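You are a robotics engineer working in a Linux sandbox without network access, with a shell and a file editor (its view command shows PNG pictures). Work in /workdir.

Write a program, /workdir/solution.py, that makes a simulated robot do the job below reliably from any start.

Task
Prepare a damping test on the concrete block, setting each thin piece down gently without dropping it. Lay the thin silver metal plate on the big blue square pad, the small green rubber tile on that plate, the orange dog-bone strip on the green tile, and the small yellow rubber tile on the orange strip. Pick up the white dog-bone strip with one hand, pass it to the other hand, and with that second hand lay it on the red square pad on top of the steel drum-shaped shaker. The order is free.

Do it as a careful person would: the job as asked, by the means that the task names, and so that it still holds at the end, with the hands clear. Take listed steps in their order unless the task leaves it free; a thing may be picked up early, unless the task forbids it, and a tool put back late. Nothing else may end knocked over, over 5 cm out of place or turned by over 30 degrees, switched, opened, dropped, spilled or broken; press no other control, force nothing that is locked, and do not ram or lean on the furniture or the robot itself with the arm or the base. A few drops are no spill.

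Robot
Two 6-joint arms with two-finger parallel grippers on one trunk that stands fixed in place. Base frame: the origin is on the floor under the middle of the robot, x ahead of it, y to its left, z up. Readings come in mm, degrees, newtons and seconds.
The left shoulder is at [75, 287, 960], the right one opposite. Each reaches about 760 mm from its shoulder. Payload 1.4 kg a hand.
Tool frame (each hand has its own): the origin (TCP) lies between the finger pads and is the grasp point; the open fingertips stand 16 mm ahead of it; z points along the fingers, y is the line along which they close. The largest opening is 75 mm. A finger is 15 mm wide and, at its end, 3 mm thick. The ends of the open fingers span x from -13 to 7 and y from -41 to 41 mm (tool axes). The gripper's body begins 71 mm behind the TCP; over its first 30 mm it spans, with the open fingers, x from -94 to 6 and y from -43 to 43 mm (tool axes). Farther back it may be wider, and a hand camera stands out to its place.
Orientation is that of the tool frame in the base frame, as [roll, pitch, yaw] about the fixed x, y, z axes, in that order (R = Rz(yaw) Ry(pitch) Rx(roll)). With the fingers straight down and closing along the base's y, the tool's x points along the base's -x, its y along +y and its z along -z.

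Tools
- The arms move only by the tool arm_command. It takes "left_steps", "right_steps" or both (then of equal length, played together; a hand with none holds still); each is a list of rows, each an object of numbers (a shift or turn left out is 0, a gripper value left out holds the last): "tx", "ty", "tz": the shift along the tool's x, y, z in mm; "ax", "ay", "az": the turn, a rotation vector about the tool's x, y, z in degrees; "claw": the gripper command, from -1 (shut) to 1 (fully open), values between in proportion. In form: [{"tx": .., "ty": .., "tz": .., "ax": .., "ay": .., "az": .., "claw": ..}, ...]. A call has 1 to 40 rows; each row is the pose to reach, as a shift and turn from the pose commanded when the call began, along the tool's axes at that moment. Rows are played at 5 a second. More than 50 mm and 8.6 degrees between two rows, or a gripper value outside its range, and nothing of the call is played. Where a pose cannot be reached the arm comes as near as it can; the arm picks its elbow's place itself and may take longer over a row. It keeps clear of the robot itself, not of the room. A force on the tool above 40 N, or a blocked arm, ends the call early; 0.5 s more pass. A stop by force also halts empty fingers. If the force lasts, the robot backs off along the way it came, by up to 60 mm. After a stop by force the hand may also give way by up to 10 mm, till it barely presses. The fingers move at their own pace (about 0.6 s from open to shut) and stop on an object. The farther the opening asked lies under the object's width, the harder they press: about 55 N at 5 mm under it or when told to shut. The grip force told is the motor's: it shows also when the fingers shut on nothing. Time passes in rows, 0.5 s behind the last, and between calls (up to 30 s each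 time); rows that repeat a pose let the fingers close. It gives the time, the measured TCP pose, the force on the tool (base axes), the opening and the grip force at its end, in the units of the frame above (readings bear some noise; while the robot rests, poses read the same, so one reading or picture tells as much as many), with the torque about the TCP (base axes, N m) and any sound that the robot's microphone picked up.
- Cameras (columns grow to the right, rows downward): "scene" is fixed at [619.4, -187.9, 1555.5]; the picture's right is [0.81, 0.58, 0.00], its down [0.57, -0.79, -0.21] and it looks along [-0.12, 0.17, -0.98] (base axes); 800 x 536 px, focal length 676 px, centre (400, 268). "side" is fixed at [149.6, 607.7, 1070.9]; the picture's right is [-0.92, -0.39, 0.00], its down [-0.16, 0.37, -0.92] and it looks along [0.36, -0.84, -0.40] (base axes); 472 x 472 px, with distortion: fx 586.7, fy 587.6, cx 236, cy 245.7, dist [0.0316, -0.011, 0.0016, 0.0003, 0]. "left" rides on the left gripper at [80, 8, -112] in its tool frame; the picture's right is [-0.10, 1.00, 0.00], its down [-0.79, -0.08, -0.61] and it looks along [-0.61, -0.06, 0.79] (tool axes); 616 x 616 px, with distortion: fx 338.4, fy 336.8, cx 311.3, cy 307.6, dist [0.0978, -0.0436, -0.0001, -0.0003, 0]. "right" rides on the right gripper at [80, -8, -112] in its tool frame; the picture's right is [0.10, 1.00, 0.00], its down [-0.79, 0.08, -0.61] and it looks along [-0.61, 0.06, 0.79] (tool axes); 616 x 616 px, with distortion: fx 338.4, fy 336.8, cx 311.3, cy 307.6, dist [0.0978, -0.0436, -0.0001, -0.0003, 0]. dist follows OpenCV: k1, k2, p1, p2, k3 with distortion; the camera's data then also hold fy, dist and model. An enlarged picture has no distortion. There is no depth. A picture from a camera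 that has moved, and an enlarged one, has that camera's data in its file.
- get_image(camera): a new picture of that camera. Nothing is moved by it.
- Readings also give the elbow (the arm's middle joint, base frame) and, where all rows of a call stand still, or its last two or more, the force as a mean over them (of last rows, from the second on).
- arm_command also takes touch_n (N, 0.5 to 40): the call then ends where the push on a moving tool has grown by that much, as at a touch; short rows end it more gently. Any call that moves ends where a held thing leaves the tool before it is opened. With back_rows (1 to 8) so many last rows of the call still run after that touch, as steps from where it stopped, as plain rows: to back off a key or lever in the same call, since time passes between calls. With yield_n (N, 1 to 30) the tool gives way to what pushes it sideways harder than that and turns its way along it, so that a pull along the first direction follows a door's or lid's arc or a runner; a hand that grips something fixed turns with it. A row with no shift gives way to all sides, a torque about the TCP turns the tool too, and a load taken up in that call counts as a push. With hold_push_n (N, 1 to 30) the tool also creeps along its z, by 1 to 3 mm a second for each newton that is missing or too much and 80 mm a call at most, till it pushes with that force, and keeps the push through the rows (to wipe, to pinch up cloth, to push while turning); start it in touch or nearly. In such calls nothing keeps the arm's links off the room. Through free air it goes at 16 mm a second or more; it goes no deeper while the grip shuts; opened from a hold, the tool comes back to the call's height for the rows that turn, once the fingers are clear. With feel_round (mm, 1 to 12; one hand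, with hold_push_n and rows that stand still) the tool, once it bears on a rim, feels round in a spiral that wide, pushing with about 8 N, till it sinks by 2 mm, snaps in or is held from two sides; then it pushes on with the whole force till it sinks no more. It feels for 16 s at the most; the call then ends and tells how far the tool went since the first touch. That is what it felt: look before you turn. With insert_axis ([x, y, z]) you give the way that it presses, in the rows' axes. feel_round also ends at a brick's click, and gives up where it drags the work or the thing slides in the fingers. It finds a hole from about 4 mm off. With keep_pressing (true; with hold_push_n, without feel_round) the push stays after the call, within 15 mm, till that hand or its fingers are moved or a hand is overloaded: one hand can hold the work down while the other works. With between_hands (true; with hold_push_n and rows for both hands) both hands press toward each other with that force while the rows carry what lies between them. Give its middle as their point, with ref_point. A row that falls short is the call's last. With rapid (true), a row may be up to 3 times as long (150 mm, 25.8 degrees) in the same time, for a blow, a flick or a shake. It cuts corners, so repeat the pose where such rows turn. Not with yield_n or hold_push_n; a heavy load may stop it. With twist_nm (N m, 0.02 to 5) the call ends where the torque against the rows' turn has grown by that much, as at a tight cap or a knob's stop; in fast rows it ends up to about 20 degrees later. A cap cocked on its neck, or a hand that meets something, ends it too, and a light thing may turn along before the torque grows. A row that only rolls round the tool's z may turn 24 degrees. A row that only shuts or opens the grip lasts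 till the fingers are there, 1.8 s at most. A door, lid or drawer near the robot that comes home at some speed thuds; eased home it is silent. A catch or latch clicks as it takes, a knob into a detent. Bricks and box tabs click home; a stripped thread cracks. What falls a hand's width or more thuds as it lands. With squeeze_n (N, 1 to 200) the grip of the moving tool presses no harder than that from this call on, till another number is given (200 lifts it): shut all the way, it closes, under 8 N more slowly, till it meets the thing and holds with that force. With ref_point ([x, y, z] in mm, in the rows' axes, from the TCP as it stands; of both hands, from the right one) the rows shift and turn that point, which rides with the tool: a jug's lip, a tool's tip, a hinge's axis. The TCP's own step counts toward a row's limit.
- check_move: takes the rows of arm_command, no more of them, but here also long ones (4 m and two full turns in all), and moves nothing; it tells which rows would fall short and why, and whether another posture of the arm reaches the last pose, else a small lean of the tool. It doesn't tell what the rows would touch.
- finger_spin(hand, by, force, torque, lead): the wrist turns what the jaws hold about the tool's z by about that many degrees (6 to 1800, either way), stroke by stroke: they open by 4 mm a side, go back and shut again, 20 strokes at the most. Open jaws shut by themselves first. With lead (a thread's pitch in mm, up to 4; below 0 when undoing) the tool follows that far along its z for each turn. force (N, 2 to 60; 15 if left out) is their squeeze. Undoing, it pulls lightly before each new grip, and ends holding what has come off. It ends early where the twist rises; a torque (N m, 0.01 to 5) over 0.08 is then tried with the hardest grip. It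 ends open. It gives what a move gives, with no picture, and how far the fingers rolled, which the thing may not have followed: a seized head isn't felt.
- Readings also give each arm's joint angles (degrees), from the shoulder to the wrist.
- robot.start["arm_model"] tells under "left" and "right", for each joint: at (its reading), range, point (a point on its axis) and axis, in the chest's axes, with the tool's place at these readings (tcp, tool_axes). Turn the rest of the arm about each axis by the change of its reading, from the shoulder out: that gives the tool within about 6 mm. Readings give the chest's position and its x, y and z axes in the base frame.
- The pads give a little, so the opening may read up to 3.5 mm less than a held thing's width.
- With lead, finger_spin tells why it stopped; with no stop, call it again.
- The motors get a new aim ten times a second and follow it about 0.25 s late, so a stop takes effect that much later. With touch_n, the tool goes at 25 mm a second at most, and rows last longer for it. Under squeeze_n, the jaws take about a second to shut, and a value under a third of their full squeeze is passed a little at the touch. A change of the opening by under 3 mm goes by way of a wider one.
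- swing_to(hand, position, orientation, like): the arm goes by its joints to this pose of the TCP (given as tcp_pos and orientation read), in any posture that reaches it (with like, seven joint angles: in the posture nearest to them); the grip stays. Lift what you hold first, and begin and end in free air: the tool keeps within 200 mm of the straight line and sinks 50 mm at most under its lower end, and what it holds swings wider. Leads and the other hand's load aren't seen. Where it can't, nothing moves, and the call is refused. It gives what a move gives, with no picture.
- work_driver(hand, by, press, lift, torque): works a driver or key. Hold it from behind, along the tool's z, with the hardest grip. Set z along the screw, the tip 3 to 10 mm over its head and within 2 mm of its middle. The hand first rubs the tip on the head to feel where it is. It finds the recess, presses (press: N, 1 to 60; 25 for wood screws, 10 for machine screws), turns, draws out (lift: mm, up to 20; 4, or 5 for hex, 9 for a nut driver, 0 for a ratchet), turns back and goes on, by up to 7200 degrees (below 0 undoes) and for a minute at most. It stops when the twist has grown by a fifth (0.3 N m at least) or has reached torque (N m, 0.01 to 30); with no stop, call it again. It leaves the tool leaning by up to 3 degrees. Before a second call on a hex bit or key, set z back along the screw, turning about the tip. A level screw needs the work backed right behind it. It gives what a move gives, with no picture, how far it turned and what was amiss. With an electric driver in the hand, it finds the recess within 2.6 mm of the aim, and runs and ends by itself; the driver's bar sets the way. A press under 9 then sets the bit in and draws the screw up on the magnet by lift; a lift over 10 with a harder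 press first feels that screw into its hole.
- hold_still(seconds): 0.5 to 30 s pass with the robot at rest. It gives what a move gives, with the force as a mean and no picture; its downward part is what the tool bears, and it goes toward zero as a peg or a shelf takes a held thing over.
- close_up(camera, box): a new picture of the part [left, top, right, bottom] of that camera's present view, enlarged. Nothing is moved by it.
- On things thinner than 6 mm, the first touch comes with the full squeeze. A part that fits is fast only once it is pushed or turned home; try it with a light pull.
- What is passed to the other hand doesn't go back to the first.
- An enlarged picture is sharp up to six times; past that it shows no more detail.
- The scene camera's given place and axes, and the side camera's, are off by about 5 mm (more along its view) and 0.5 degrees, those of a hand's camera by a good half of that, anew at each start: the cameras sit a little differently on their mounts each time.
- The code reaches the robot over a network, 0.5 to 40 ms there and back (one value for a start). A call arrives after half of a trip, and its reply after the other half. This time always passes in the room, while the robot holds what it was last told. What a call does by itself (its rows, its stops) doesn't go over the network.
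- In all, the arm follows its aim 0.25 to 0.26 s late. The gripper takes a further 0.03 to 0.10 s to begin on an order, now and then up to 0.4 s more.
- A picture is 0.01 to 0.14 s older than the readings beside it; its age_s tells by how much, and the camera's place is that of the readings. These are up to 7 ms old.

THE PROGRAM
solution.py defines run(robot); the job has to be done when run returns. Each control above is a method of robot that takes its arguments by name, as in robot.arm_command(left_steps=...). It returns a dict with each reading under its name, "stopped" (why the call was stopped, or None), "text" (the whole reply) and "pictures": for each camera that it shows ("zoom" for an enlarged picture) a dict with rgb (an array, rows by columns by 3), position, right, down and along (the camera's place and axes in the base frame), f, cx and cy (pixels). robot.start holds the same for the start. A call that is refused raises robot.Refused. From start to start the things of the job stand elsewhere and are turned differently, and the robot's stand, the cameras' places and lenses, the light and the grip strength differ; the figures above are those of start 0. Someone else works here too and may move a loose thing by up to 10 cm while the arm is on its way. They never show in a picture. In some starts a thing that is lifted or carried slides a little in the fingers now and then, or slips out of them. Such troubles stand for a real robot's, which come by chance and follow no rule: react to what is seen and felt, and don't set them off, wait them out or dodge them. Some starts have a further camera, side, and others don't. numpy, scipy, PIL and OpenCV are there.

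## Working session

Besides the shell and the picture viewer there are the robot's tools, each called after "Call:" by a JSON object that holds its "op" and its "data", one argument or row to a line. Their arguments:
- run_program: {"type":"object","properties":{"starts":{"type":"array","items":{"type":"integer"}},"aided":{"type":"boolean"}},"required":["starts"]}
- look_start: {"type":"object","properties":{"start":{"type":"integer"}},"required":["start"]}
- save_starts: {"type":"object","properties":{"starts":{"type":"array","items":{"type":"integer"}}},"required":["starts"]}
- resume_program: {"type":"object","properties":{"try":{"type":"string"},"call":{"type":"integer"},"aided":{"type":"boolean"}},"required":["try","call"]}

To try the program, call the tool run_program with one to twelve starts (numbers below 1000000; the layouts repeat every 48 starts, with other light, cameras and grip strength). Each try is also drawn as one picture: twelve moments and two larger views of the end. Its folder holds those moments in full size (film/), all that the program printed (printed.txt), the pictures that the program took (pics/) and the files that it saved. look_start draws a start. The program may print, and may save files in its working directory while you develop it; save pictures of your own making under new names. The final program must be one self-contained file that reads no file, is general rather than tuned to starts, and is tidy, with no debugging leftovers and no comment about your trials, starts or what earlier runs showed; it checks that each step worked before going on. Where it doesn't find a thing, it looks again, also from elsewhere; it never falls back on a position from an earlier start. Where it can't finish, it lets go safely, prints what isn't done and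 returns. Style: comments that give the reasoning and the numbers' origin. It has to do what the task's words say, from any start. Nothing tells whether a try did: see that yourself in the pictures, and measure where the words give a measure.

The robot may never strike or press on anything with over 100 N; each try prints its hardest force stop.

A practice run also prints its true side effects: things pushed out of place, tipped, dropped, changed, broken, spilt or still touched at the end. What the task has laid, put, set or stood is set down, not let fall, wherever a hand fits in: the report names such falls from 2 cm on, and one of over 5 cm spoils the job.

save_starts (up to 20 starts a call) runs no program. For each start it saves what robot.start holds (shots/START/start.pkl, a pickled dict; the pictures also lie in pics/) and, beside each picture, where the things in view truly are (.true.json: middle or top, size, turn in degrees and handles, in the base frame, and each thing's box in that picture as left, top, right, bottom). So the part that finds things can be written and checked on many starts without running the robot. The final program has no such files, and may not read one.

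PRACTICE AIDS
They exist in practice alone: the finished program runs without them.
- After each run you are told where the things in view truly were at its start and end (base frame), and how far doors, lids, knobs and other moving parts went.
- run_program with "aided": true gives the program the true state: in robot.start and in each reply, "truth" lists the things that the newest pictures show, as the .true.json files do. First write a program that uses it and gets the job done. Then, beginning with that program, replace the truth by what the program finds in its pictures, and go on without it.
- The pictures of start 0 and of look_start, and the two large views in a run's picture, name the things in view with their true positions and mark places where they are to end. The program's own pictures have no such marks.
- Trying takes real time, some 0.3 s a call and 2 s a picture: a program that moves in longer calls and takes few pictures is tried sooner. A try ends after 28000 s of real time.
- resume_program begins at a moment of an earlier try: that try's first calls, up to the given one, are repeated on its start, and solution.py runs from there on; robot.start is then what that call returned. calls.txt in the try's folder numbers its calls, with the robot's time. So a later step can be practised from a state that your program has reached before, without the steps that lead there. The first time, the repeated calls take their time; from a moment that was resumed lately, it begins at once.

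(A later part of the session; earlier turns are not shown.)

View /workdir/runs/031_start1027/film.png

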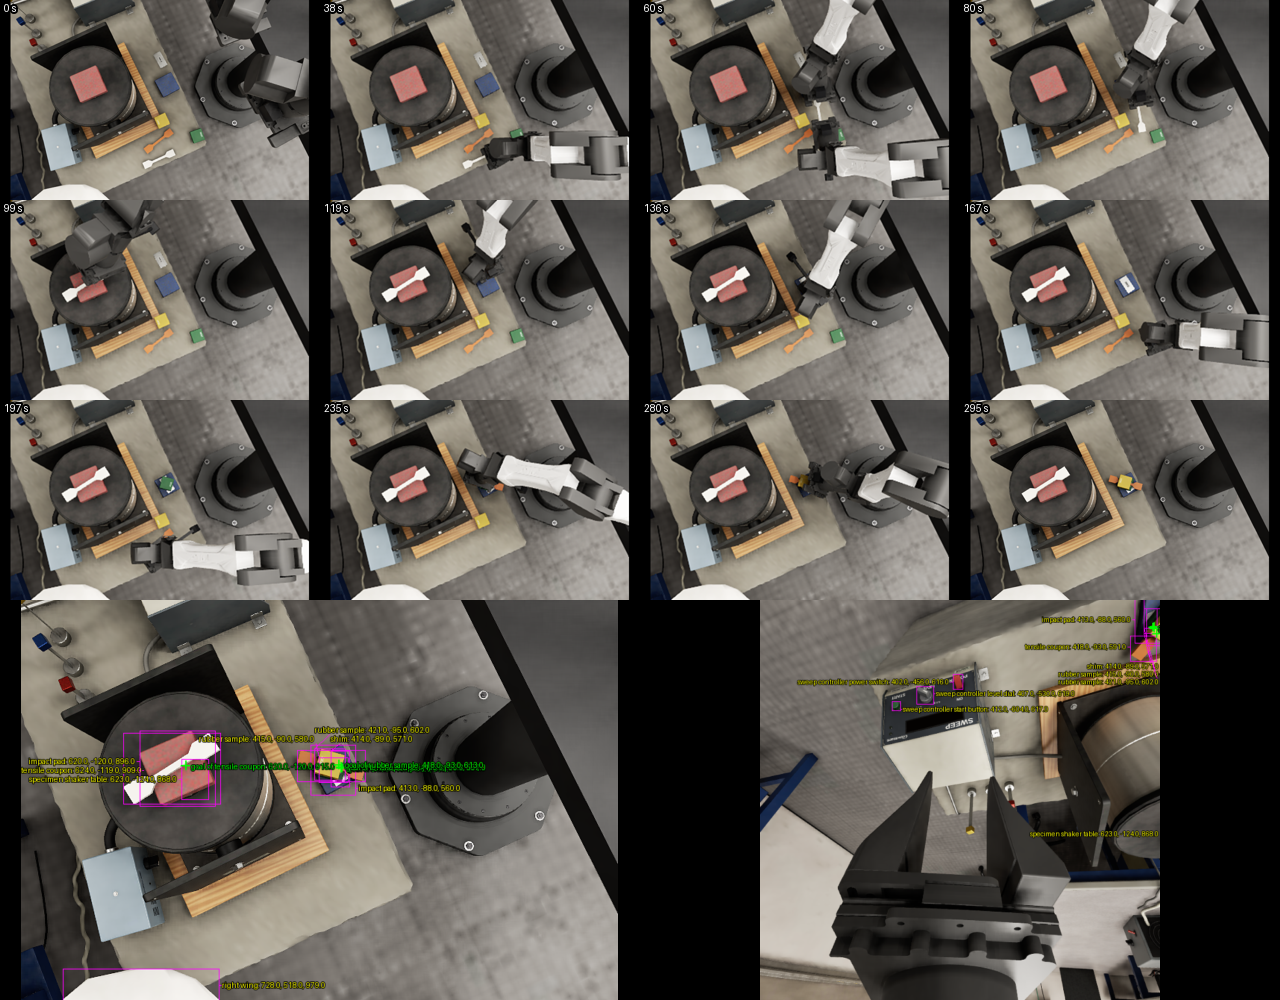

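Call:
{"op": "run_program", "data": {
  "starts": [1032,1033,1034,1035,1036,1037,1038,1039,1040,1041,1042,1043]
}}

```text
start 1032: the program ran to its end; ended at 302 s after 146 calls; force stops 0; side effects: none; picture: runs/032_start1032/film.png
truly, at the start (base frame, mm): shim middle [445.0, -188.0, 551.0], turned 72.0 degrees; impact pad middle [397.0, -37.0, 560.0], turned 77.0 degrees; rubber sample middle [447.0, 59.0, 558.0], turned 21.0 degrees; tensile coupon middle [597.0, 24.0, 553.0], turned 5.0 degrees; tensile coupon middle [560.0, 94.0, 553.0], turned 15.0 degrees; impact pad middle [620.0, -170.0, 896.0], turned -90.0 degrees; rubber sample middle [485.0, -25.0, 580.0], turned -90.0 degrees; specimen shaker table middle [623.0, -174.0, 868.0], slid to -0.0 (shut -5.0, open 5.0)
truly, at the end (base frame, mm): shim middle [398.0, -37.0, 571.0], turned 40.0 degrees; impact pad middle [397.0, -37.0, 560.0], turned 77.0 degrees; rubber sample middle [399.0, -39.0, 580.0], turned -40.0 degrees; tensile coupon middle [401.0, -40.0, 591.0], turned -39.0 degrees; tensile coupon middle [622.0, -168.0, 909.0], turned -171.0 degrees; impact pad middle [620.0, -170.0, 896.0], turned -90.0 degrees; rubber sample middle [399.0, -39.0, 602.0], turned -139.0 degrees; specimen shaker table middle [623.0, -174.0, 868.0], slid to -0.0 (shut -5.0, open 5.0); sweep controller power switch middle [402.0, -506.0, 616.0], turned to -0.0 degrees (shut 0.0, open 44.0); right wing middle [728.0, 469.0, 979.0], turned to 0.0 degrees (shut -5.0, open 5.0); sweep controller level dial middle [407.0, -580.0, 619.0], turned to 0.0 degrees (shut 0.0, open 100.0)
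truly, parts that move: specimen shaker table slides from -5 (shut) to 5 (open) mm: -0 at the start, -0.2 to -0 on the way, -0 at the end; sweep controller power switch turns from 0 (shut) to 44 (open) degrees: -0 at the start, -0 to -0 on the way, -0 at the end; sweep controller level dial turns from 0 (shut) to 100 (open) degrees: 0 at the start, 0 to 0 on the way, 0 at the end; grey cooling blower speed dial turns from 0 (shut) to 100 (open) degrees: 0 at the start, 0 to 0 on the way, 0 at the end; right wing turns from -5 (shut) to 5 (open) degrees: 0 at the start, 0 to 0 on the way, 0 at the end; aircraft propeller turns from 0 (shut) to 360 (open) degrees: -0 at the start, -0 to -0 on the way, -0 at the end
Done: the stack stands on the blue pad and the white strip lies on the red pad.

start 1033: the program ran to its end; ended at 296 s after 144 calls; force stops 0; side effects: none; picture: runs/032_start1033/film.png
truly, at the start (base frame, mm): shim middle [362.0, -210.0, 551.0], turned 143.0 degrees; impact pad middle [359.0, 74.0, 560.0], turned -169.0 degrees; rubber sample middle [351.0, 155.0, 558.0], turned 6.0 degrees; tensile coupon middle [518.0, 78.0, 553.0], turned 172.0 degrees; tensile coupon middle [591.0, 139.0, 553.0], turned -180.0 degrees; impact pad middle [570.0, -120.0, 896.0], turned -90.0 degrees; rubber sample middle [435.0, 25.0, 580.0], turned -90.0 degrees; specimen shaker table middle [573.0, -124.0, 868.0], slid to -0.0 (shut -5.0, open 5.0)
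truly, at the end (base frame, mm): shim middle [361.0, 75.0, 571.0], turned -130.0 degrees; impact pad middle [359.0, 74.0, 560.0], turned -169.0 degrees; rubber sample middle [362.0, 74.0, 580.0], turned -40.0 degrees; tensile coupon middle [363.0, 73.0, 591.0], turned 130.0 degrees; tensile coupon middle [573.0, -120.0, 909.0], turned 9.0 degrees; impact pad middle [570.0, -120.0, 896.0], turned -90.0 degrees; rubber sample middle [362.0, 74.0, 602.0], turned -150.0 degrees; right wing middle [678.0, 519.0, 979.0], turned to 0.0 degrees (shut -5.0, open 5.0); sweep controller power switch middle [352.0, -456.0, 616.0], turned to -0.0 degrees (shut 0.0, open 44.0); specimen shaker table middle [573.0, -124.0, 868.0], slid to -0.0 (shut -5.0, open 5.0); sweep controller level dial middle [357.0, -530.0, 619.0], turned to 0.0 degrees (shut 0.0, open 100.0); sweep controller start button middle [362.0, -604.0, 617.0], slid to -0.0 (shut 0.0, open 3.0)
truly, parts that move: specimen shaker table slides from -5 (shut) to 5 (open) mm: -0 at the start, -0.1 to -0 on the way, -0 at the end; sweep controller power switch turns from 0 (shut) to 44 (open) degrees: -0 at the start, -0 to -0 on the way, -0 at the end; sweep controller level dial turns from 0 (shut) to 100 (open) degrees: 0 at the start, 0 to 0 on the way, 0 at the end; sweep controller start button slides from 0 (shut) to 3 (open) mm: -0 at the start, -0 to -0 on the way, -0 at the end; grey cooling blower speed dial turns from 0 (shut) to 100 (open) degrees: 0 at the start, 0 to 0 on the way, 0 at the end; right aileron turns from -20 (shut) to 20 (open) degrees: -0 at the start, -0 to -0 on the way, -0 at the end; right wing turns from -5 (shut) to 5 (open) degrees: 0 at the start, 0 to 0 on the way, 0 at the end
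Done: the stack stands on the blue pad and the white strip lies on the red pad.

start 1034: the program ran to its end; ended at 287 s after 146 calls; force stops 0; side effects: none; picture: runs/032_start1034/film.png
truly, at the start (base frame, mm): shim middle [569.0, -214.0, 551.0], turned 52.0 degrees; impact pad middle [482.0, -100.0, 560.0], turned 78.0 degrees; rubber sample middle [370.0, 8.0, 558.0], turned 148.0 degrees; tensile coupon middle [470.0, 96.0, 553.0], turned 45.0 degrees; tensile coupon middle [499.0, 187.0, 553.0], turned 43.0 degrees; impact pad middle [665.0, 0.0, 896.0], turned -45.0 degrees; rubber sample middle [467.0, 7.0, 580.0], turned -45.0 degrees; right wing middle [289.0, 528.0, 979.0], turned to 0.0 degrees (shut -5.0, open 5.0); right aileron middle [586.0, 419.0, 966.0], turned to -0.0 degrees (shut -20.0, open 20.0); specimen shaker table middle [670.0, 0.0, 868.0], slid to -0.0 (shut -5.0, open 5.0)
truly, at the end (base frame, mm): shim middle [482.0, -100.0, 571.0], turned 30.0 degrees; impact pad middle [483.0, -100.0, 560.0], turned 78.0 degrees; rubber sample middle [483.0, -100.0, 580.0], turned -150.0 degrees; tensile coupon middle [488.0, -98.0, 591.0], turned 31.0 degrees; tensile coupon middle [669.0, 4.0, 909.0], turned -149.0 degrees; impact pad middle [665.0, 0.0, 896.0], turned -45.0 degrees; rubber sample middle [493.0, -95.0, 602.0], turned -59.0 degrees; right wing middle [289.0, 528.0, 979.0], turned to 0.0 degrees (shut -5.0, open 5.0); specimen shaker table middle [670.0, 0.0, 868.0], slid to -0.1 (shut -5.0, open 5.0)
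truly, parts that move: right wing turns from -5 (shut) to 5 (open) degrees: 0 at the start, 0 to 0 on the way, 0 at the end; right aileron turns from -20 (shut) to 20 (open) degrees: -0 at the start, -0 to -0 on the way, -0 at the end; specimen shaker table slides from -5 (shut) to 5 (open) mm: -0 at the start, -0.1 to -0 on the way, -0.1 at the end; grey cooling blower speed dial turns from 0 (shut) to 100 (open) degrees: 0 at the start, 0 to 0 on the way, 0 at the end
Done: the stack stands on the blue pad and the white strip lies on the red pad.

start 1035: the program ran to its end; ended at 287 s after 145 calls; force stops 0; side effects: none; picture: runs/032_start1035/film.png
truly, at the start (base frame, mm): shim middle [473.0, -209.0, 551.0], turned -84.0 degrees; impact pad middle [399.0, -15.0, 560.0], turned 99.0 degrees; rubber sample middle [410.0, 85.0, 558.0], turned -104.0 degrees; tensile coupon middle [541.0, 80.0, 553.0], turned 174.0 degrees; tensile coupon middle [597.0, 143.0, 553.0], turned -9.0 degrees; impact pad middle [620.0, -120.0, 896.0], turned -90.0 degrees; rubber sample middle [485.0, 25.0, 580.0], turned -90.0 degrees; specimen shaker table middle [623.0, -124.0, 868.0], slid to -0.0 (shut -5.0, open 5.0)
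truly, at the end (base frame, mm): shim middle [400.0, -14.0, 571.0], turned -51.0 degrees; impact pad middle [399.0, -15.0, 560.0], turned 99.0 degrees; rubber sample middle [399.0, -14.0, 580.0], turned -140.0 degrees; tensile coupon middle [401.0, -15.0, 591.0], turned 131.0 degrees; tensile coupon middle [624.0, -120.0, 909.0], turned -171.0 degrees; impact pad middle [620.0, -120.0, 896.0], turned -90.0 degrees; rubber sample middle [400.0, -15.0, 602.0], turned -140.0 degrees; sweep controller power switch middle [402.0, -456.0, 616.0], turned to -0.0 degrees (shut 0.0, open 44.0); sweep controller level dial middle [407.0, -530.0, 619.0], turned to 0.0 degrees (shut 0.0, open 100.0); right wing middle [728.0, 518.0, 979.0], turned to 0.0 degrees (shut -5.0, open 5.0); specimen shaker table middle [623.0, -124.0, 868.0], slid to -0.1 (shut -5.0, open 5.0); sweep controller start button middle [412.0, -604.0, 617.0], slid to -0.0 (shut 0.0, open 3.0)
truly, parts that move: specimen shaker table slides from -5 (shut) to 5 (open) mm: -0 at the start, -0.2 to -0 on the way, -0.1 at the end; sweep controller power switch turns from 0 (shut) to 44 (open) degrees: -0 at the start, -0 to -0 on the way, -0 at the end; sweep controller level dial turns from 0 (shut) to 100 (open) degrees: 0 at the start, 0 to 0 on the way, 0 at the end; sweep controller start button slides from 0 (shut) to 3 (open) mm: -0 at the start, -0 to -0 on the way, -0 at the end; grey cooling blower speed dial turns from 0 (shut) to 100 (open) degrees: 0 at the start, 0 to 0 on the way, 0 at the end; right wing turns from -5 (shut) to 5 (open) degrees: 0 at the start, 0 to 0 on the way, 0 at the end
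Done: the stack stands on the blue pad and the white strip lies on the red pad.

start 1036: the program ran to its end; ended at 283 s after 146 calls; force stops 0; side effects: none; picture: runs/032_start1036/film.png
truly, at the start (base frame, mm): shim middle [442.0, -244.0, 551.0], turned 55.0 degrees; impact pad middle [400.0, -130.0, 560.0], turned -104.0 degrees; rubber sample middle [426.0, 60.0, 558.0], turned 29.0 degrees; tensile coupon middle [608.0, 31.0, 553.0], turned 174.0 degrees; tensile coupon middle [626.0, 108.0, 553.0], turned 180.0 degrees; impact pad middle [620.0, -170.0, 896.0], turned -90.0 degrees; rubber sample middle [485.0, -25.0, 580.0], turned -90.0 degrees; specimen shaker table middle [623.0, -174.0, 868.0], slid to -0.0 (shut -5.0, open 5.0)
truly, at the end (base frame, mm): shim middle [399.0, -129.0, 571.0], turned 20.0 degrees; impact pad middle [400.0, -129.0, 560.0], turned -104.0 degrees; rubber sample middle [401.0, -128.0, 580.0], turned 21.0 degrees; tensile coupon middle [404.0, -130.0, 591.0], turned 131.0 degrees; tensile coupon middle [624.0, -169.0, 909.0], turned 10.0 degrees; impact pad middle [620.0, -170.0, 896.0], turned -90.0 degrees; rubber sample middle [406.0, -130.0, 602.0], turned -139.0 degrees; specimen shaker table middle [623.0, -174.0, 868.0], slid to -0.1 (shut -5.0, open 5.0); right wing middle [728.0, 468.0, 979.0], turned to 0.0 degrees (shut -5.0, open 5.0); sweep controller power switch middle [402.0, -506.0, 616.0], turned to -0.0 degrees (shut 0.0, open 44.0); sweep controller level dial middle [407.0, -580.0, 619.0], turned to 0.0 degrees (shut 0.0, open 100.0)
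truly, parts that move: specimen shaker table slides from -5 (shut) to 5 (open) mm: -0 at the start, -0.3 to -0 on the way, -0.1 at the end; sweep controller power switch turns from 0 (shut) to 44 (open) degrees: -0 at the start, -0 to -0 on the way, -0 at the end; sweep controller level dial turns from 0 (shut) to 100 (open) degrees: 0 at the start, 0 to 0 on the way, 0 at the end; grey cooling blower speed dial turns from 0 (shut) to 100 (open) degrees: 0 at the start, 0 to 0 on the way, 0 at the end; right wing turns from -5 (shut) to 5 (open) degrees: 0 at the start, 0 to 0 on the way, 0 at the end; sweep controller start button slides from 0 (shut) to 3 (open) mm: -0 at the start, -0 to -0 on the way, -0 at the end
Done: the stack stands on the blue pad and the white strip lies on the red pad.

start 1037: the program ran to its end; ended at 281 s after 138 calls; force stops 0; side effects: none; picture: runs/032_start1037/film.png
truly, at the start (base frame, mm): shim middle [418.0, -100.0, 551.0], turned 121.0 degrees; impact pad middle [410.0, 15.0, 560.0], turned -90.0 degrees; rubber sample middle [395.0, 153.0, 558.0], turned 161.0 degrees; tensile coupon middle [556.0, 78.0, 553.0], turned -175.0 degrees; tensile coupon middle [529.0, 142.0, 553.0], turned -162.0 degrees; impact pad middle [620.0, -120.0, 896.0], turned -90.0 degrees; rubber sample middle [485.0, 25.0, 580.0], turned -90.0 degrees; specimen shaker table middle [623.0, -124.0, 868.0], slid to -0.0 (shut -5.0, open 5.0)
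truly, at the end (base frame, mm): shim middle [412.0, 16.0, 571.0], turned 60.0 degrees; impact pad middle [410.0, 15.0, 560.0], turned -90.0 degrees; rubber sample middle [412.0, 16.0, 580.0], turned 41.0 degrees; tensile coupon middle [414.0, 14.0, 591.0], turned 140.0 degrees; tensile coupon middle [623.0, -118.0, 909.0], turned 10.0 degrees; impact pad middle [620.0, -120.0, 896.0], turned -90.0 degrees; rubber sample middle [415.0, 13.0, 602.0], turned -39.0 degrees; sweep controller power switch middle [402.0, -456.0, 616.0], turned to -0.0 degrees (shut 0.0, open 44.0); sweep controller level dial middle [407.0, -530.0, 619.0], turned to 0.0 degrees (shut 0.0, open 100.0); right wing middle [728.0, 518.0, 979.0], turned to 0.0 degrees (shut -5.0, open 5.0); specimen shaker table middle [623.0, -124.0, 868.0], slid to -0.0 (shut -5.0, open 5.0); sweep controller start button middle [412.0, -604.0, 617.0], slid to -0.0 (shut 0.0, open 3.0)
truly, parts that move: specimen shaker table slides from -5 (shut) to 5 (open) mm: -0 at the start, -0.2 to -0 on the way, -0 at the end; sweep controller power switch turns from 0 (shut) to 44 (open) degrees: -0 at the start, -0 to -0 on the way, -0 at the end; sweep controller level dial turns from 0 (shut) to 100 (open) degrees: 0 at the start, 0 to 0 on the way, 0 at the end; sweep controller start button slides from 0 (shut) to 3 (open) mm: -0 at the start, -0 to -0 on the way, -0 at the end; right wing turns from -5 (shut) to 5 (open) degrees: 0 at the start, 0 to 0 on the way, 0 at the end
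Done: the stack stands on the blue pad and the white strip lies on the red pad.

start 1038: the program ran to its end; ended at 275 s after 137 calls; force stops 0; side effects: none; picture: runs/032_start1038/film.png
truly, at the start (base frame, mm): shim middle [359.0, -60.0, 551.0], turned 157.0 degrees; impact pad middle [351.0, 52.0, 560.0], turned -129.0 degrees; rubber sample middle [347.0, 189.0, 558.0], turned -160.0 degrees; tensile coupon middle [500.0, 135.0, 553.0], turned 0.0 degrees; tensile coupon middle [478.0, 198.0, 553.0], turned 157.0 degrees; impact pad middle [570.0, -70.0, 896.0], turned -90.0 degrees; rubber sample middle [435.0, 75.0, 580.0], turned -90.0 degrees; specimen shaker table middle [573.0, -74.0, 868.0], slid to -0.0 (shut -5.0, open 5.0)
truly, at the end (base frame, mm): shim middle [352.0, 53.0, 571.0], turned -130.0 degrees; impact pad middle [351.0, 52.0, 560.0], turned -128.0 degrees; rubber sample middle [354.0, 53.0, 580.0], turned 140.0 degrees; tensile coupon middle [357.0, 50.0, 591.0], turned -41.0 degrees; tensile coupon middle [573.0, -70.0, 909.0], turned 10.0 degrees; impact pad middle [570.0, -70.0, 896.0], turned -90.0 degrees; rubber sample middle [357.0, 49.0, 602.0], turned -150.0 degrees; sweep controller power switch middle [352.0, -406.0, 616.0], turned to -0.0 degrees (shut 0.0, open 44.0); sweep controller level dial middle [357.0, -480.0, 619.0], turned to 0.0 degrees (shut 0.0, open 100.0); right wing middle [678.0, 569.0, 979.0], turned to 0.0 degrees (shut -5.0, open 5.0); sweep controller start button middle [362.0, -554.0, 617.0], slid to -0.0 (shut 0.0, open 3.0); specimen shaker table middle [573.0, -74.0, 868.0], slid to -0.1 (shut -5.0, open 5.0)
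truly, parts that move: specimen shaker table slides from -5 (shut) to 5 (open) mm: -0 at the start, -0.3 to -0 on the way, -0.1 at the end; sweep controller power switch turns from 0 (shut) to 44 (open) degrees: -0 at the start, -0 to -0 on the way, -0 at the end; sweep controller level dial turns from 0 (shut) to 100 (open) degrees: 0 at the start, 0 to 0 on the way, 0 at the end; sweep controller start button slides from 0 (shut) to 3 (open) mm: -0 at the start, -0 to -0 on the way, -0 at the end; grey cooling blower speed dial turns from 0 (shut) to 100 (open) degrees: 0 at the start, 0 to 0 on the way, 0 at the end; right wing turns from -5 (shut) to 5 (open) degrees: 0 at the start, 0 to 0 on the way, 0 at the end
Done: the stack stands on the blue pad and the white strip lies on the red pad.

start 1039: the program ran to its end; ended at 306 s after 151 calls; force stops 0; side effects: none; picture: runs/032_start1039/film.png
truly, at the start (base frame, mm): shim middle [588.0, -157.0, 551.0], turned -11.0 degrees; impact pad middle [491.0, -53.0, 560.0], turned -45.0 degrees; rubber sample middle [448.0, 3.0, 558.0], turned 43.0 degrees; tensile coupon middle [629.0, 198.0, 553.0], turned -118.0 degrees; tensile coupon middle [510.0, 108.0, 553.0], turned -34.0 degrees; impact pad middle [735.0, 0.0, 896.0], turned -45.0 degrees; rubber sample middle [537.0, 7.0, 580.0], turned -45.0 degrees; right wing middle [360.0, 528.0, 979.0], turned to 0.0 degrees (shut -5.0, open 5.0)
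truly, at the end (base frame, mm): shim middle [495.0, -52.0, 571.0], turned 31.0 degrees; impact pad middle [492.0, -53.0, 560.0], turned -45.0 degrees; rubber sample middle [497.0, -50.0, 580.0], turned -60.0 degrees; tensile coupon middle [498.0, -51.0, 591.0], turned 140.0 degrees; tensile coupon middle [740.0, 1.0, 909.0], turned -170.0 degrees; impact pad middle [735.0, 0.0, 896.0], turned -45.0 degrees; rubber sample middle [500.0, -49.0, 602.0], turned -130.0 degrees; right wing middle [360.0, 528.0, 979.0], turned to 0.0 degrees (shut -5.0, open 5.0); right aileron middle [657.0, 419.0, 966.0], turned to -0.0 degrees (shut -20.0, open 20.0)
truly, parts that move: right wing turns from -5 (shut) to 5 (open) degrees: 0 at the start, 0 to 0 on the way, 0 at the end; grey cooling blower speed dial turns from 0 (shut) to 100 (open) degrees: 0 at the start, 0 to 0 on the way, 0 at the end; specimen shaker table slides from -5 (shut) to 5 (open) mm: -0 at the start, -0.1 to -0 on the way, -0.1 at the end; sweep controller power switch turns from 0 (shut) to 44 (open) degrees: -0 at the start, -0 to -0 on the way, -0 at the end; right aileron turns from -20 (shut) to 20 (open) degrees: -0 at the start, -0 to -0 on the way, -0 at the end; sweep controller level dial turns from 0 (shut) to 100 (open) degrees: 0 at the start, 0 to 0 on the way, 0 at the end
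Done: the stack stands on the blue pad and the white strip lies on the red pad.

start 1040: the program ran to its end; ended at 287 s after 146 calls; force stops 0; side effects: none; picture: runs/032_start1040/film.png
truly, at the start (base frame, mm): shim middle [412.0, -147.0, 551.0], turned -40.0 degrees; impact pad middle [402.0, -29.0, 560.0], turned 156.0 degrees; rubber sample middle [394.0, 154.0, 558.0], turned 169.0 degrees; tensile coupon middle [554.0, 74.0, 553.0], turned 9.0 degrees; tensile coupon middle [518.0, 132.0, 553.0], turned -1.0 degrees; impact pad middle [620.0, -120.0, 896.0], turned -90.0 degrees; rubber sample middle [485.0, 25.0, 580.0], turned -90.0 degrees; specimen shaker table middle [623.0, -124.0, 868.0], slid to -0.0 (shut -5.0, open 5.0)
truly, at the end (base frame, mm): shim middle [405.0, -27.0, 571.0], turned -121.0 degrees; impact pad middle [402.0, -29.0, 560.0], turned 156.0 degrees; rubber sample middle [404.0, -26.0, 580.0], turned 50.0 degrees; tensile coupon middle [407.0, -29.0, 591.0], turned -40.0 degrees; tensile coupon middle [625.0, -118.0, 909.0], turned -171.0 degrees; impact pad middle [620.0, -120.0, 896.0], turned -90.0 degrees; rubber sample middle [409.0, -30.0, 602.0], turned -130.0 degrees; sweep controller power switch middle [402.0, -456.0, 616.0], turned to -0.0 degrees (shut 0.0, open 44.0); sweep controller level dial middle [407.0, -530.0, 619.0], turned to 0.0 degrees (shut 0.0, open 100.0); right wing middle [728.0, 519.0, 979.0], turned to 0.0 degrees (shut -5.0, open 5.0); specimen shaker table middle [623.0, -124.0, 868.0], slid to -0.0 (shut -5.0, open 5.0); sweep controller start button middle [412.0, -604.0, 617.0], slid to -0.0 (shut 0.0, open 3.0)
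truly, parts that move: specimen shaker table slides from -5 (shut) to 5 (open) mm: -0 at the start, -0.2 to -0 on the way, -0 at the end; sweep controller power switch turns from 0 (shut) to 44 (open) degrees: -0 at the start, -0 to -0 on the way, -0 at the end; sweep controller level dial turns from 0 (shut) to 100 (open) degrees: 0 at the start, 0 to 0 on the way, 0 at the end; sweep controller start button slides from 0 (shut) to 3 (open) mm: -0 at the start, -0 to -0 on the way, -0 at the end; grey cooling blower speed dial turns from 0 (shut) to 100 (open) degrees: 0 at the start, 0 to 0 on the way, 0 at the end; right wing turns from -5 (shut) to 5 (open) degrees: 0 at the start, 0 to 0 on the way, 0 at the end
Done: the stack stands on the blue pad and the white strip lies on the red pad.

start 1041: the program ran to its end; ended at 289 s after 144 calls; force stops 0; side effects: none; picture: runs/032_start1041/film.png
truly, at the start (base frame, mm): shim middle [454.0, -203.0, 551.0], turned -162.0 degrees; impact pad middle [430.0, -79.0, 560.0], turned 158.0 degrees; rubber sample middle [421.0, 17.0, 558.0], turned 90.0 degrees; tensile coupon middle [514.0, 121.0, 553.0], turned -95.0 degrees; tensile coupon middle [655.0, 144.0, 553.0], turned 172.0 degrees; impact pad middle [620.0, -120.0, 896.0], turned -90.0 degrees; rubber sample middle [485.0, 25.0, 580.0], turned -90.0 degrees; specimen shaker table middle [623.0, -124.0, 868.0], slid to -0.0 (shut -5.0, open 5.0)
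truly, at the end (base frame, mm): shim middle [433.0, -78.0, 571.0], turned -151.0 degrees; impact pad middle [430.0, -79.0, 560.0], turned 158.0 degrees; rubber sample middle [434.0, -77.0, 580.0], turned 140.0 degrees; tensile coupon middle [435.0, -78.0, 591.0], turned -41.0 degrees; tensile coupon middle [622.0, -119.0, 909.0], turned 8.0 degrees; impact pad middle [620.0, -120.0, 896.0], turned -90.0 degrees; rubber sample middle [437.0, -79.0, 602.0], turned -131.0 degrees; sweep controller power switch middle [402.0, -456.0, 616.0], turned to -0.0 degrees (shut 0.0, open 44.0); sweep controller level dial middle [407.0, -530.0, 619.0], turned to 0.0 degrees (shut 0.0, open 100.0); right wing middle [728.0, 518.0, 979.0], turned to 0.0 degrees (shut -5.0, open 5.0); specimen shaker table middle [623.0, -124.0, 868.0], slid to -0.0 (shut -5.0, open 5.0); sweep controller start button middle [412.0, -604.0, 617.0], slid to -0.0 (shut 0.0, open 3.0)
truly, parts that move: specimen shaker table slides from -5 (shut) to 5 (open) mm: -0 at the start, -0.1 to -0 on the way, -0 at the end; sweep controller power switch turns from 0 (shut) to 44 (open) degrees: -0 at the start, -0 to -0 on the way, -0 at the end; sweep controller level dial turns from 0 (shut) to 100 (open) degrees: 0 at the start, 0 to 0 on the way, 0 at the end; sweep controller start button slides from 0 (shut) to 3 (open) mm: -0 at the start, -0 to -0 on the way, -0 at the end; grey cooling blower speed dial turns from 0 (shut) to 100 (open) degrees: 0 at the start, 0 to 0 on the way, 0 at the end; right wing turns from -5 (shut) to 5 (open) degrees: 0 at the start, 0 to 0 on the way, 0 at the end
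Done: the stack stands on the blue pad and the white strip lies on the red pad.

start 1042: the program ran to its end; ended at 277 s after 142 calls; force stops 0; side effects: none; picture: runs/032_start1042/film.png
truly, at the start (base frame, mm): shim middle [391.0, -154.0, 551.0], turned -141.0 degrees; impact pad middle [395.0, 0.0, 560.0], turned -91.0 degrees; rubber sample middle [442.0, 135.0, 558.0], turned -154.0 degrees; tensile coupon middle [644.0, 125.0, 553.0], turned -88.0 degrees; tensile coupon middle [550.0, 145.0, 553.0], turned 0.0 degrees; impact pad middle [620.0, -120.0, 896.0], turned -90.0 degrees; rubber sample middle [485.0, 25.0, 580.0], turned -90.0 degrees; specimen shaker table middle [623.0, -124.0, 868.0], slid to -0.0 (shut -5.0, open 5.0)
truly, at the end (base frame, mm): shim middle [396.0, 0.0, 571.0], turned -140.0 degrees; impact pad middle [395.0, 0.0, 560.0], turned -91.0 degrees; rubber sample middle [399.0, -3.0, 580.0], turned 141.0 degrees; tensile coupon middle [400.0, -4.0, 591.0], turned -40.0 degrees; tensile coupon middle [623.0, -119.0, 909.0], turned -170.0 degrees; impact pad middle [620.0, -120.0, 896.0], turned -90.0 degrees; rubber sample middle [402.0, -3.0, 602.0], turned -127.0 degrees; sweep controller power switch middle [402.0, -456.0, 616.0], turned to -0.0 degrees (shut 0.0, open 44.0); sweep controller level dial middle [407.0, -530.0, 619.0], turned to 0.0 degrees (shut 0.0, open 100.0); right wing middle [728.0, 518.0, 979.0], turned to 0.0 degrees (shut -5.0, open 5.0); specimen shaker table middle [623.0, -124.0, 868.0], slid to -0.1 (shut -5.0, open 5.0); sweep controller start button middle [412.0, -604.0, 617.0], slid to -0.0 (shut 0.0, open 3.0)
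truly, parts that move: specimen shaker table slides from -5 (shut) to 5 (open) mm: -0 at the start, -0.3 to -0 on the way, -0.1 at the end; sweep controller power switch turns from 0 (shut) to 44 (open) degrees: -0 at the start, -0 to -0 on the way, -0 at the end; sweep controller level dial turns from 0 (shut) to 100 (open) degrees: 0 at the start, 0 to 0 on the way, 0 at the end; grey cooling blower speed dial turns from 0 (shut) to 100 (open) degrees: 0 at the start, 0 to 0 on the way, 0 at the end; right wing turns from -5 (shut) to 5 (open) degrees: 0 at the start, 0 to 0 on the way, 0 at the end; sweep controller start button slides from 0 (shut) to 3 (open) mm: -0 at the start, -0 to -0 on the way, -0 at the end; right aileron turns from -20 (shut) to 20 (open) degrees: -0 at the start, -0 to -0 on the way, -0 at the end
Done: the stack stands on the blue pad and the white strip lies on the red pad.

start 1043: the program ran to its end; ended at 302 s after 148 calls; force stops 0; side effects: none; picture: runs/032_start1043/film.png
truly, at the start (base frame, mm): shim middle [425.0, -175.0, 551.0], turned 87.0 degrees; impact pad middle [400.0, -15.0, 560.0], turned -106.0 degrees; rubber sample middle [451.0, 128.0, 558.0], turned 97.0 degrees; tensile coupon middle [550.0, 85.0, 553.0], turned 0.0 degrees; tensile coupon middle [660.0, 144.0, 553.0], turned 6.0 degrees; impact pad middle [620.0, -120.0, 896.0], turned -90.0 degrees; rubber sample middle [485.0, 25.0, 580.0], turned -90.0 degrees; specimen shaker table middle [623.0, -124.0, 868.0], slid to -0.0 (shut -5.0, open 5.0)
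truly, at the end (base frame, mm): shim middle [401.0, -15.0, 571.0], turned -131.0 degrees; impact pad middle [400.0, -15.0, 560.0], turned -106.0 degrees; rubber sample middle [404.0, -18.0, 580.0], turned 50.0 degrees; tensile coupon middle [404.0, -18.0, 591.0], turned -40.0 degrees; tensile coupon middle [626.0, -119.0, 909.0], turned -172.0 degrees; impact pad middle [620.0, -120.0, 896.0], turned -90.0 degrees; rubber sample middle [407.0, -19.0, 602.0], turned -130.0 degrees; sweep controller power switch middle [402.0, -456.0, 616.0], turned to -0.0 degrees (shut 0.0, open 44.0); sweep controller level dial middle [407.0, -530.0, 619.0], turned to 0.0 degrees (shut 0.0, open 100.0); right wing middle [728.0, 518.0, 979.0], turned to 0.0 degrees (shut -5.0, open 5.0); specimen shaker table middle [623.0, -124.0, 868.0], slid to -0.1 (shut -5.0, open 5.0); sweep controller start button middle [412.0, -604.0, 617.0], slid to -0.0 (shut 0.0, open 3.0)
truly, parts that move: specimen shaker table slides from -5 (shut) to 5 (open) mm: -0 at the start, -0.3 to -0 on the way, -0.1 at the end; sweep controller power switch turns from 0 (shut) to 44 (open) degrees: -0 at the start, -0 to -0 on the way, -0 at the end; sweep controller level dial turns from 0 (shut) to 100 (open) degrees: 0 at the start, 0 to 0 on the way, 0 at the end; sweep controller start button slides from 0 (shut) to 3 (open) mm: -0 at the start, -0 to -0 on the way, -0 at the end; grey cooling blower speed dial turns from 0 (shut) to 100 (open) degrees: 0 at the start, 0 to 0 on the way, 0 at the end; right aileron turns from -20 (shut) to 20 (open) degrees: -0 at the start, -0 to -0 on the way, -0 at the end; right wing turns from -5 (shut) to 5 (open) degrees: 0 at the start, 0 to 0 on the way, 0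 at the end
Done: the stack stands on the blue pad and the white strip lies on the red pad.
```

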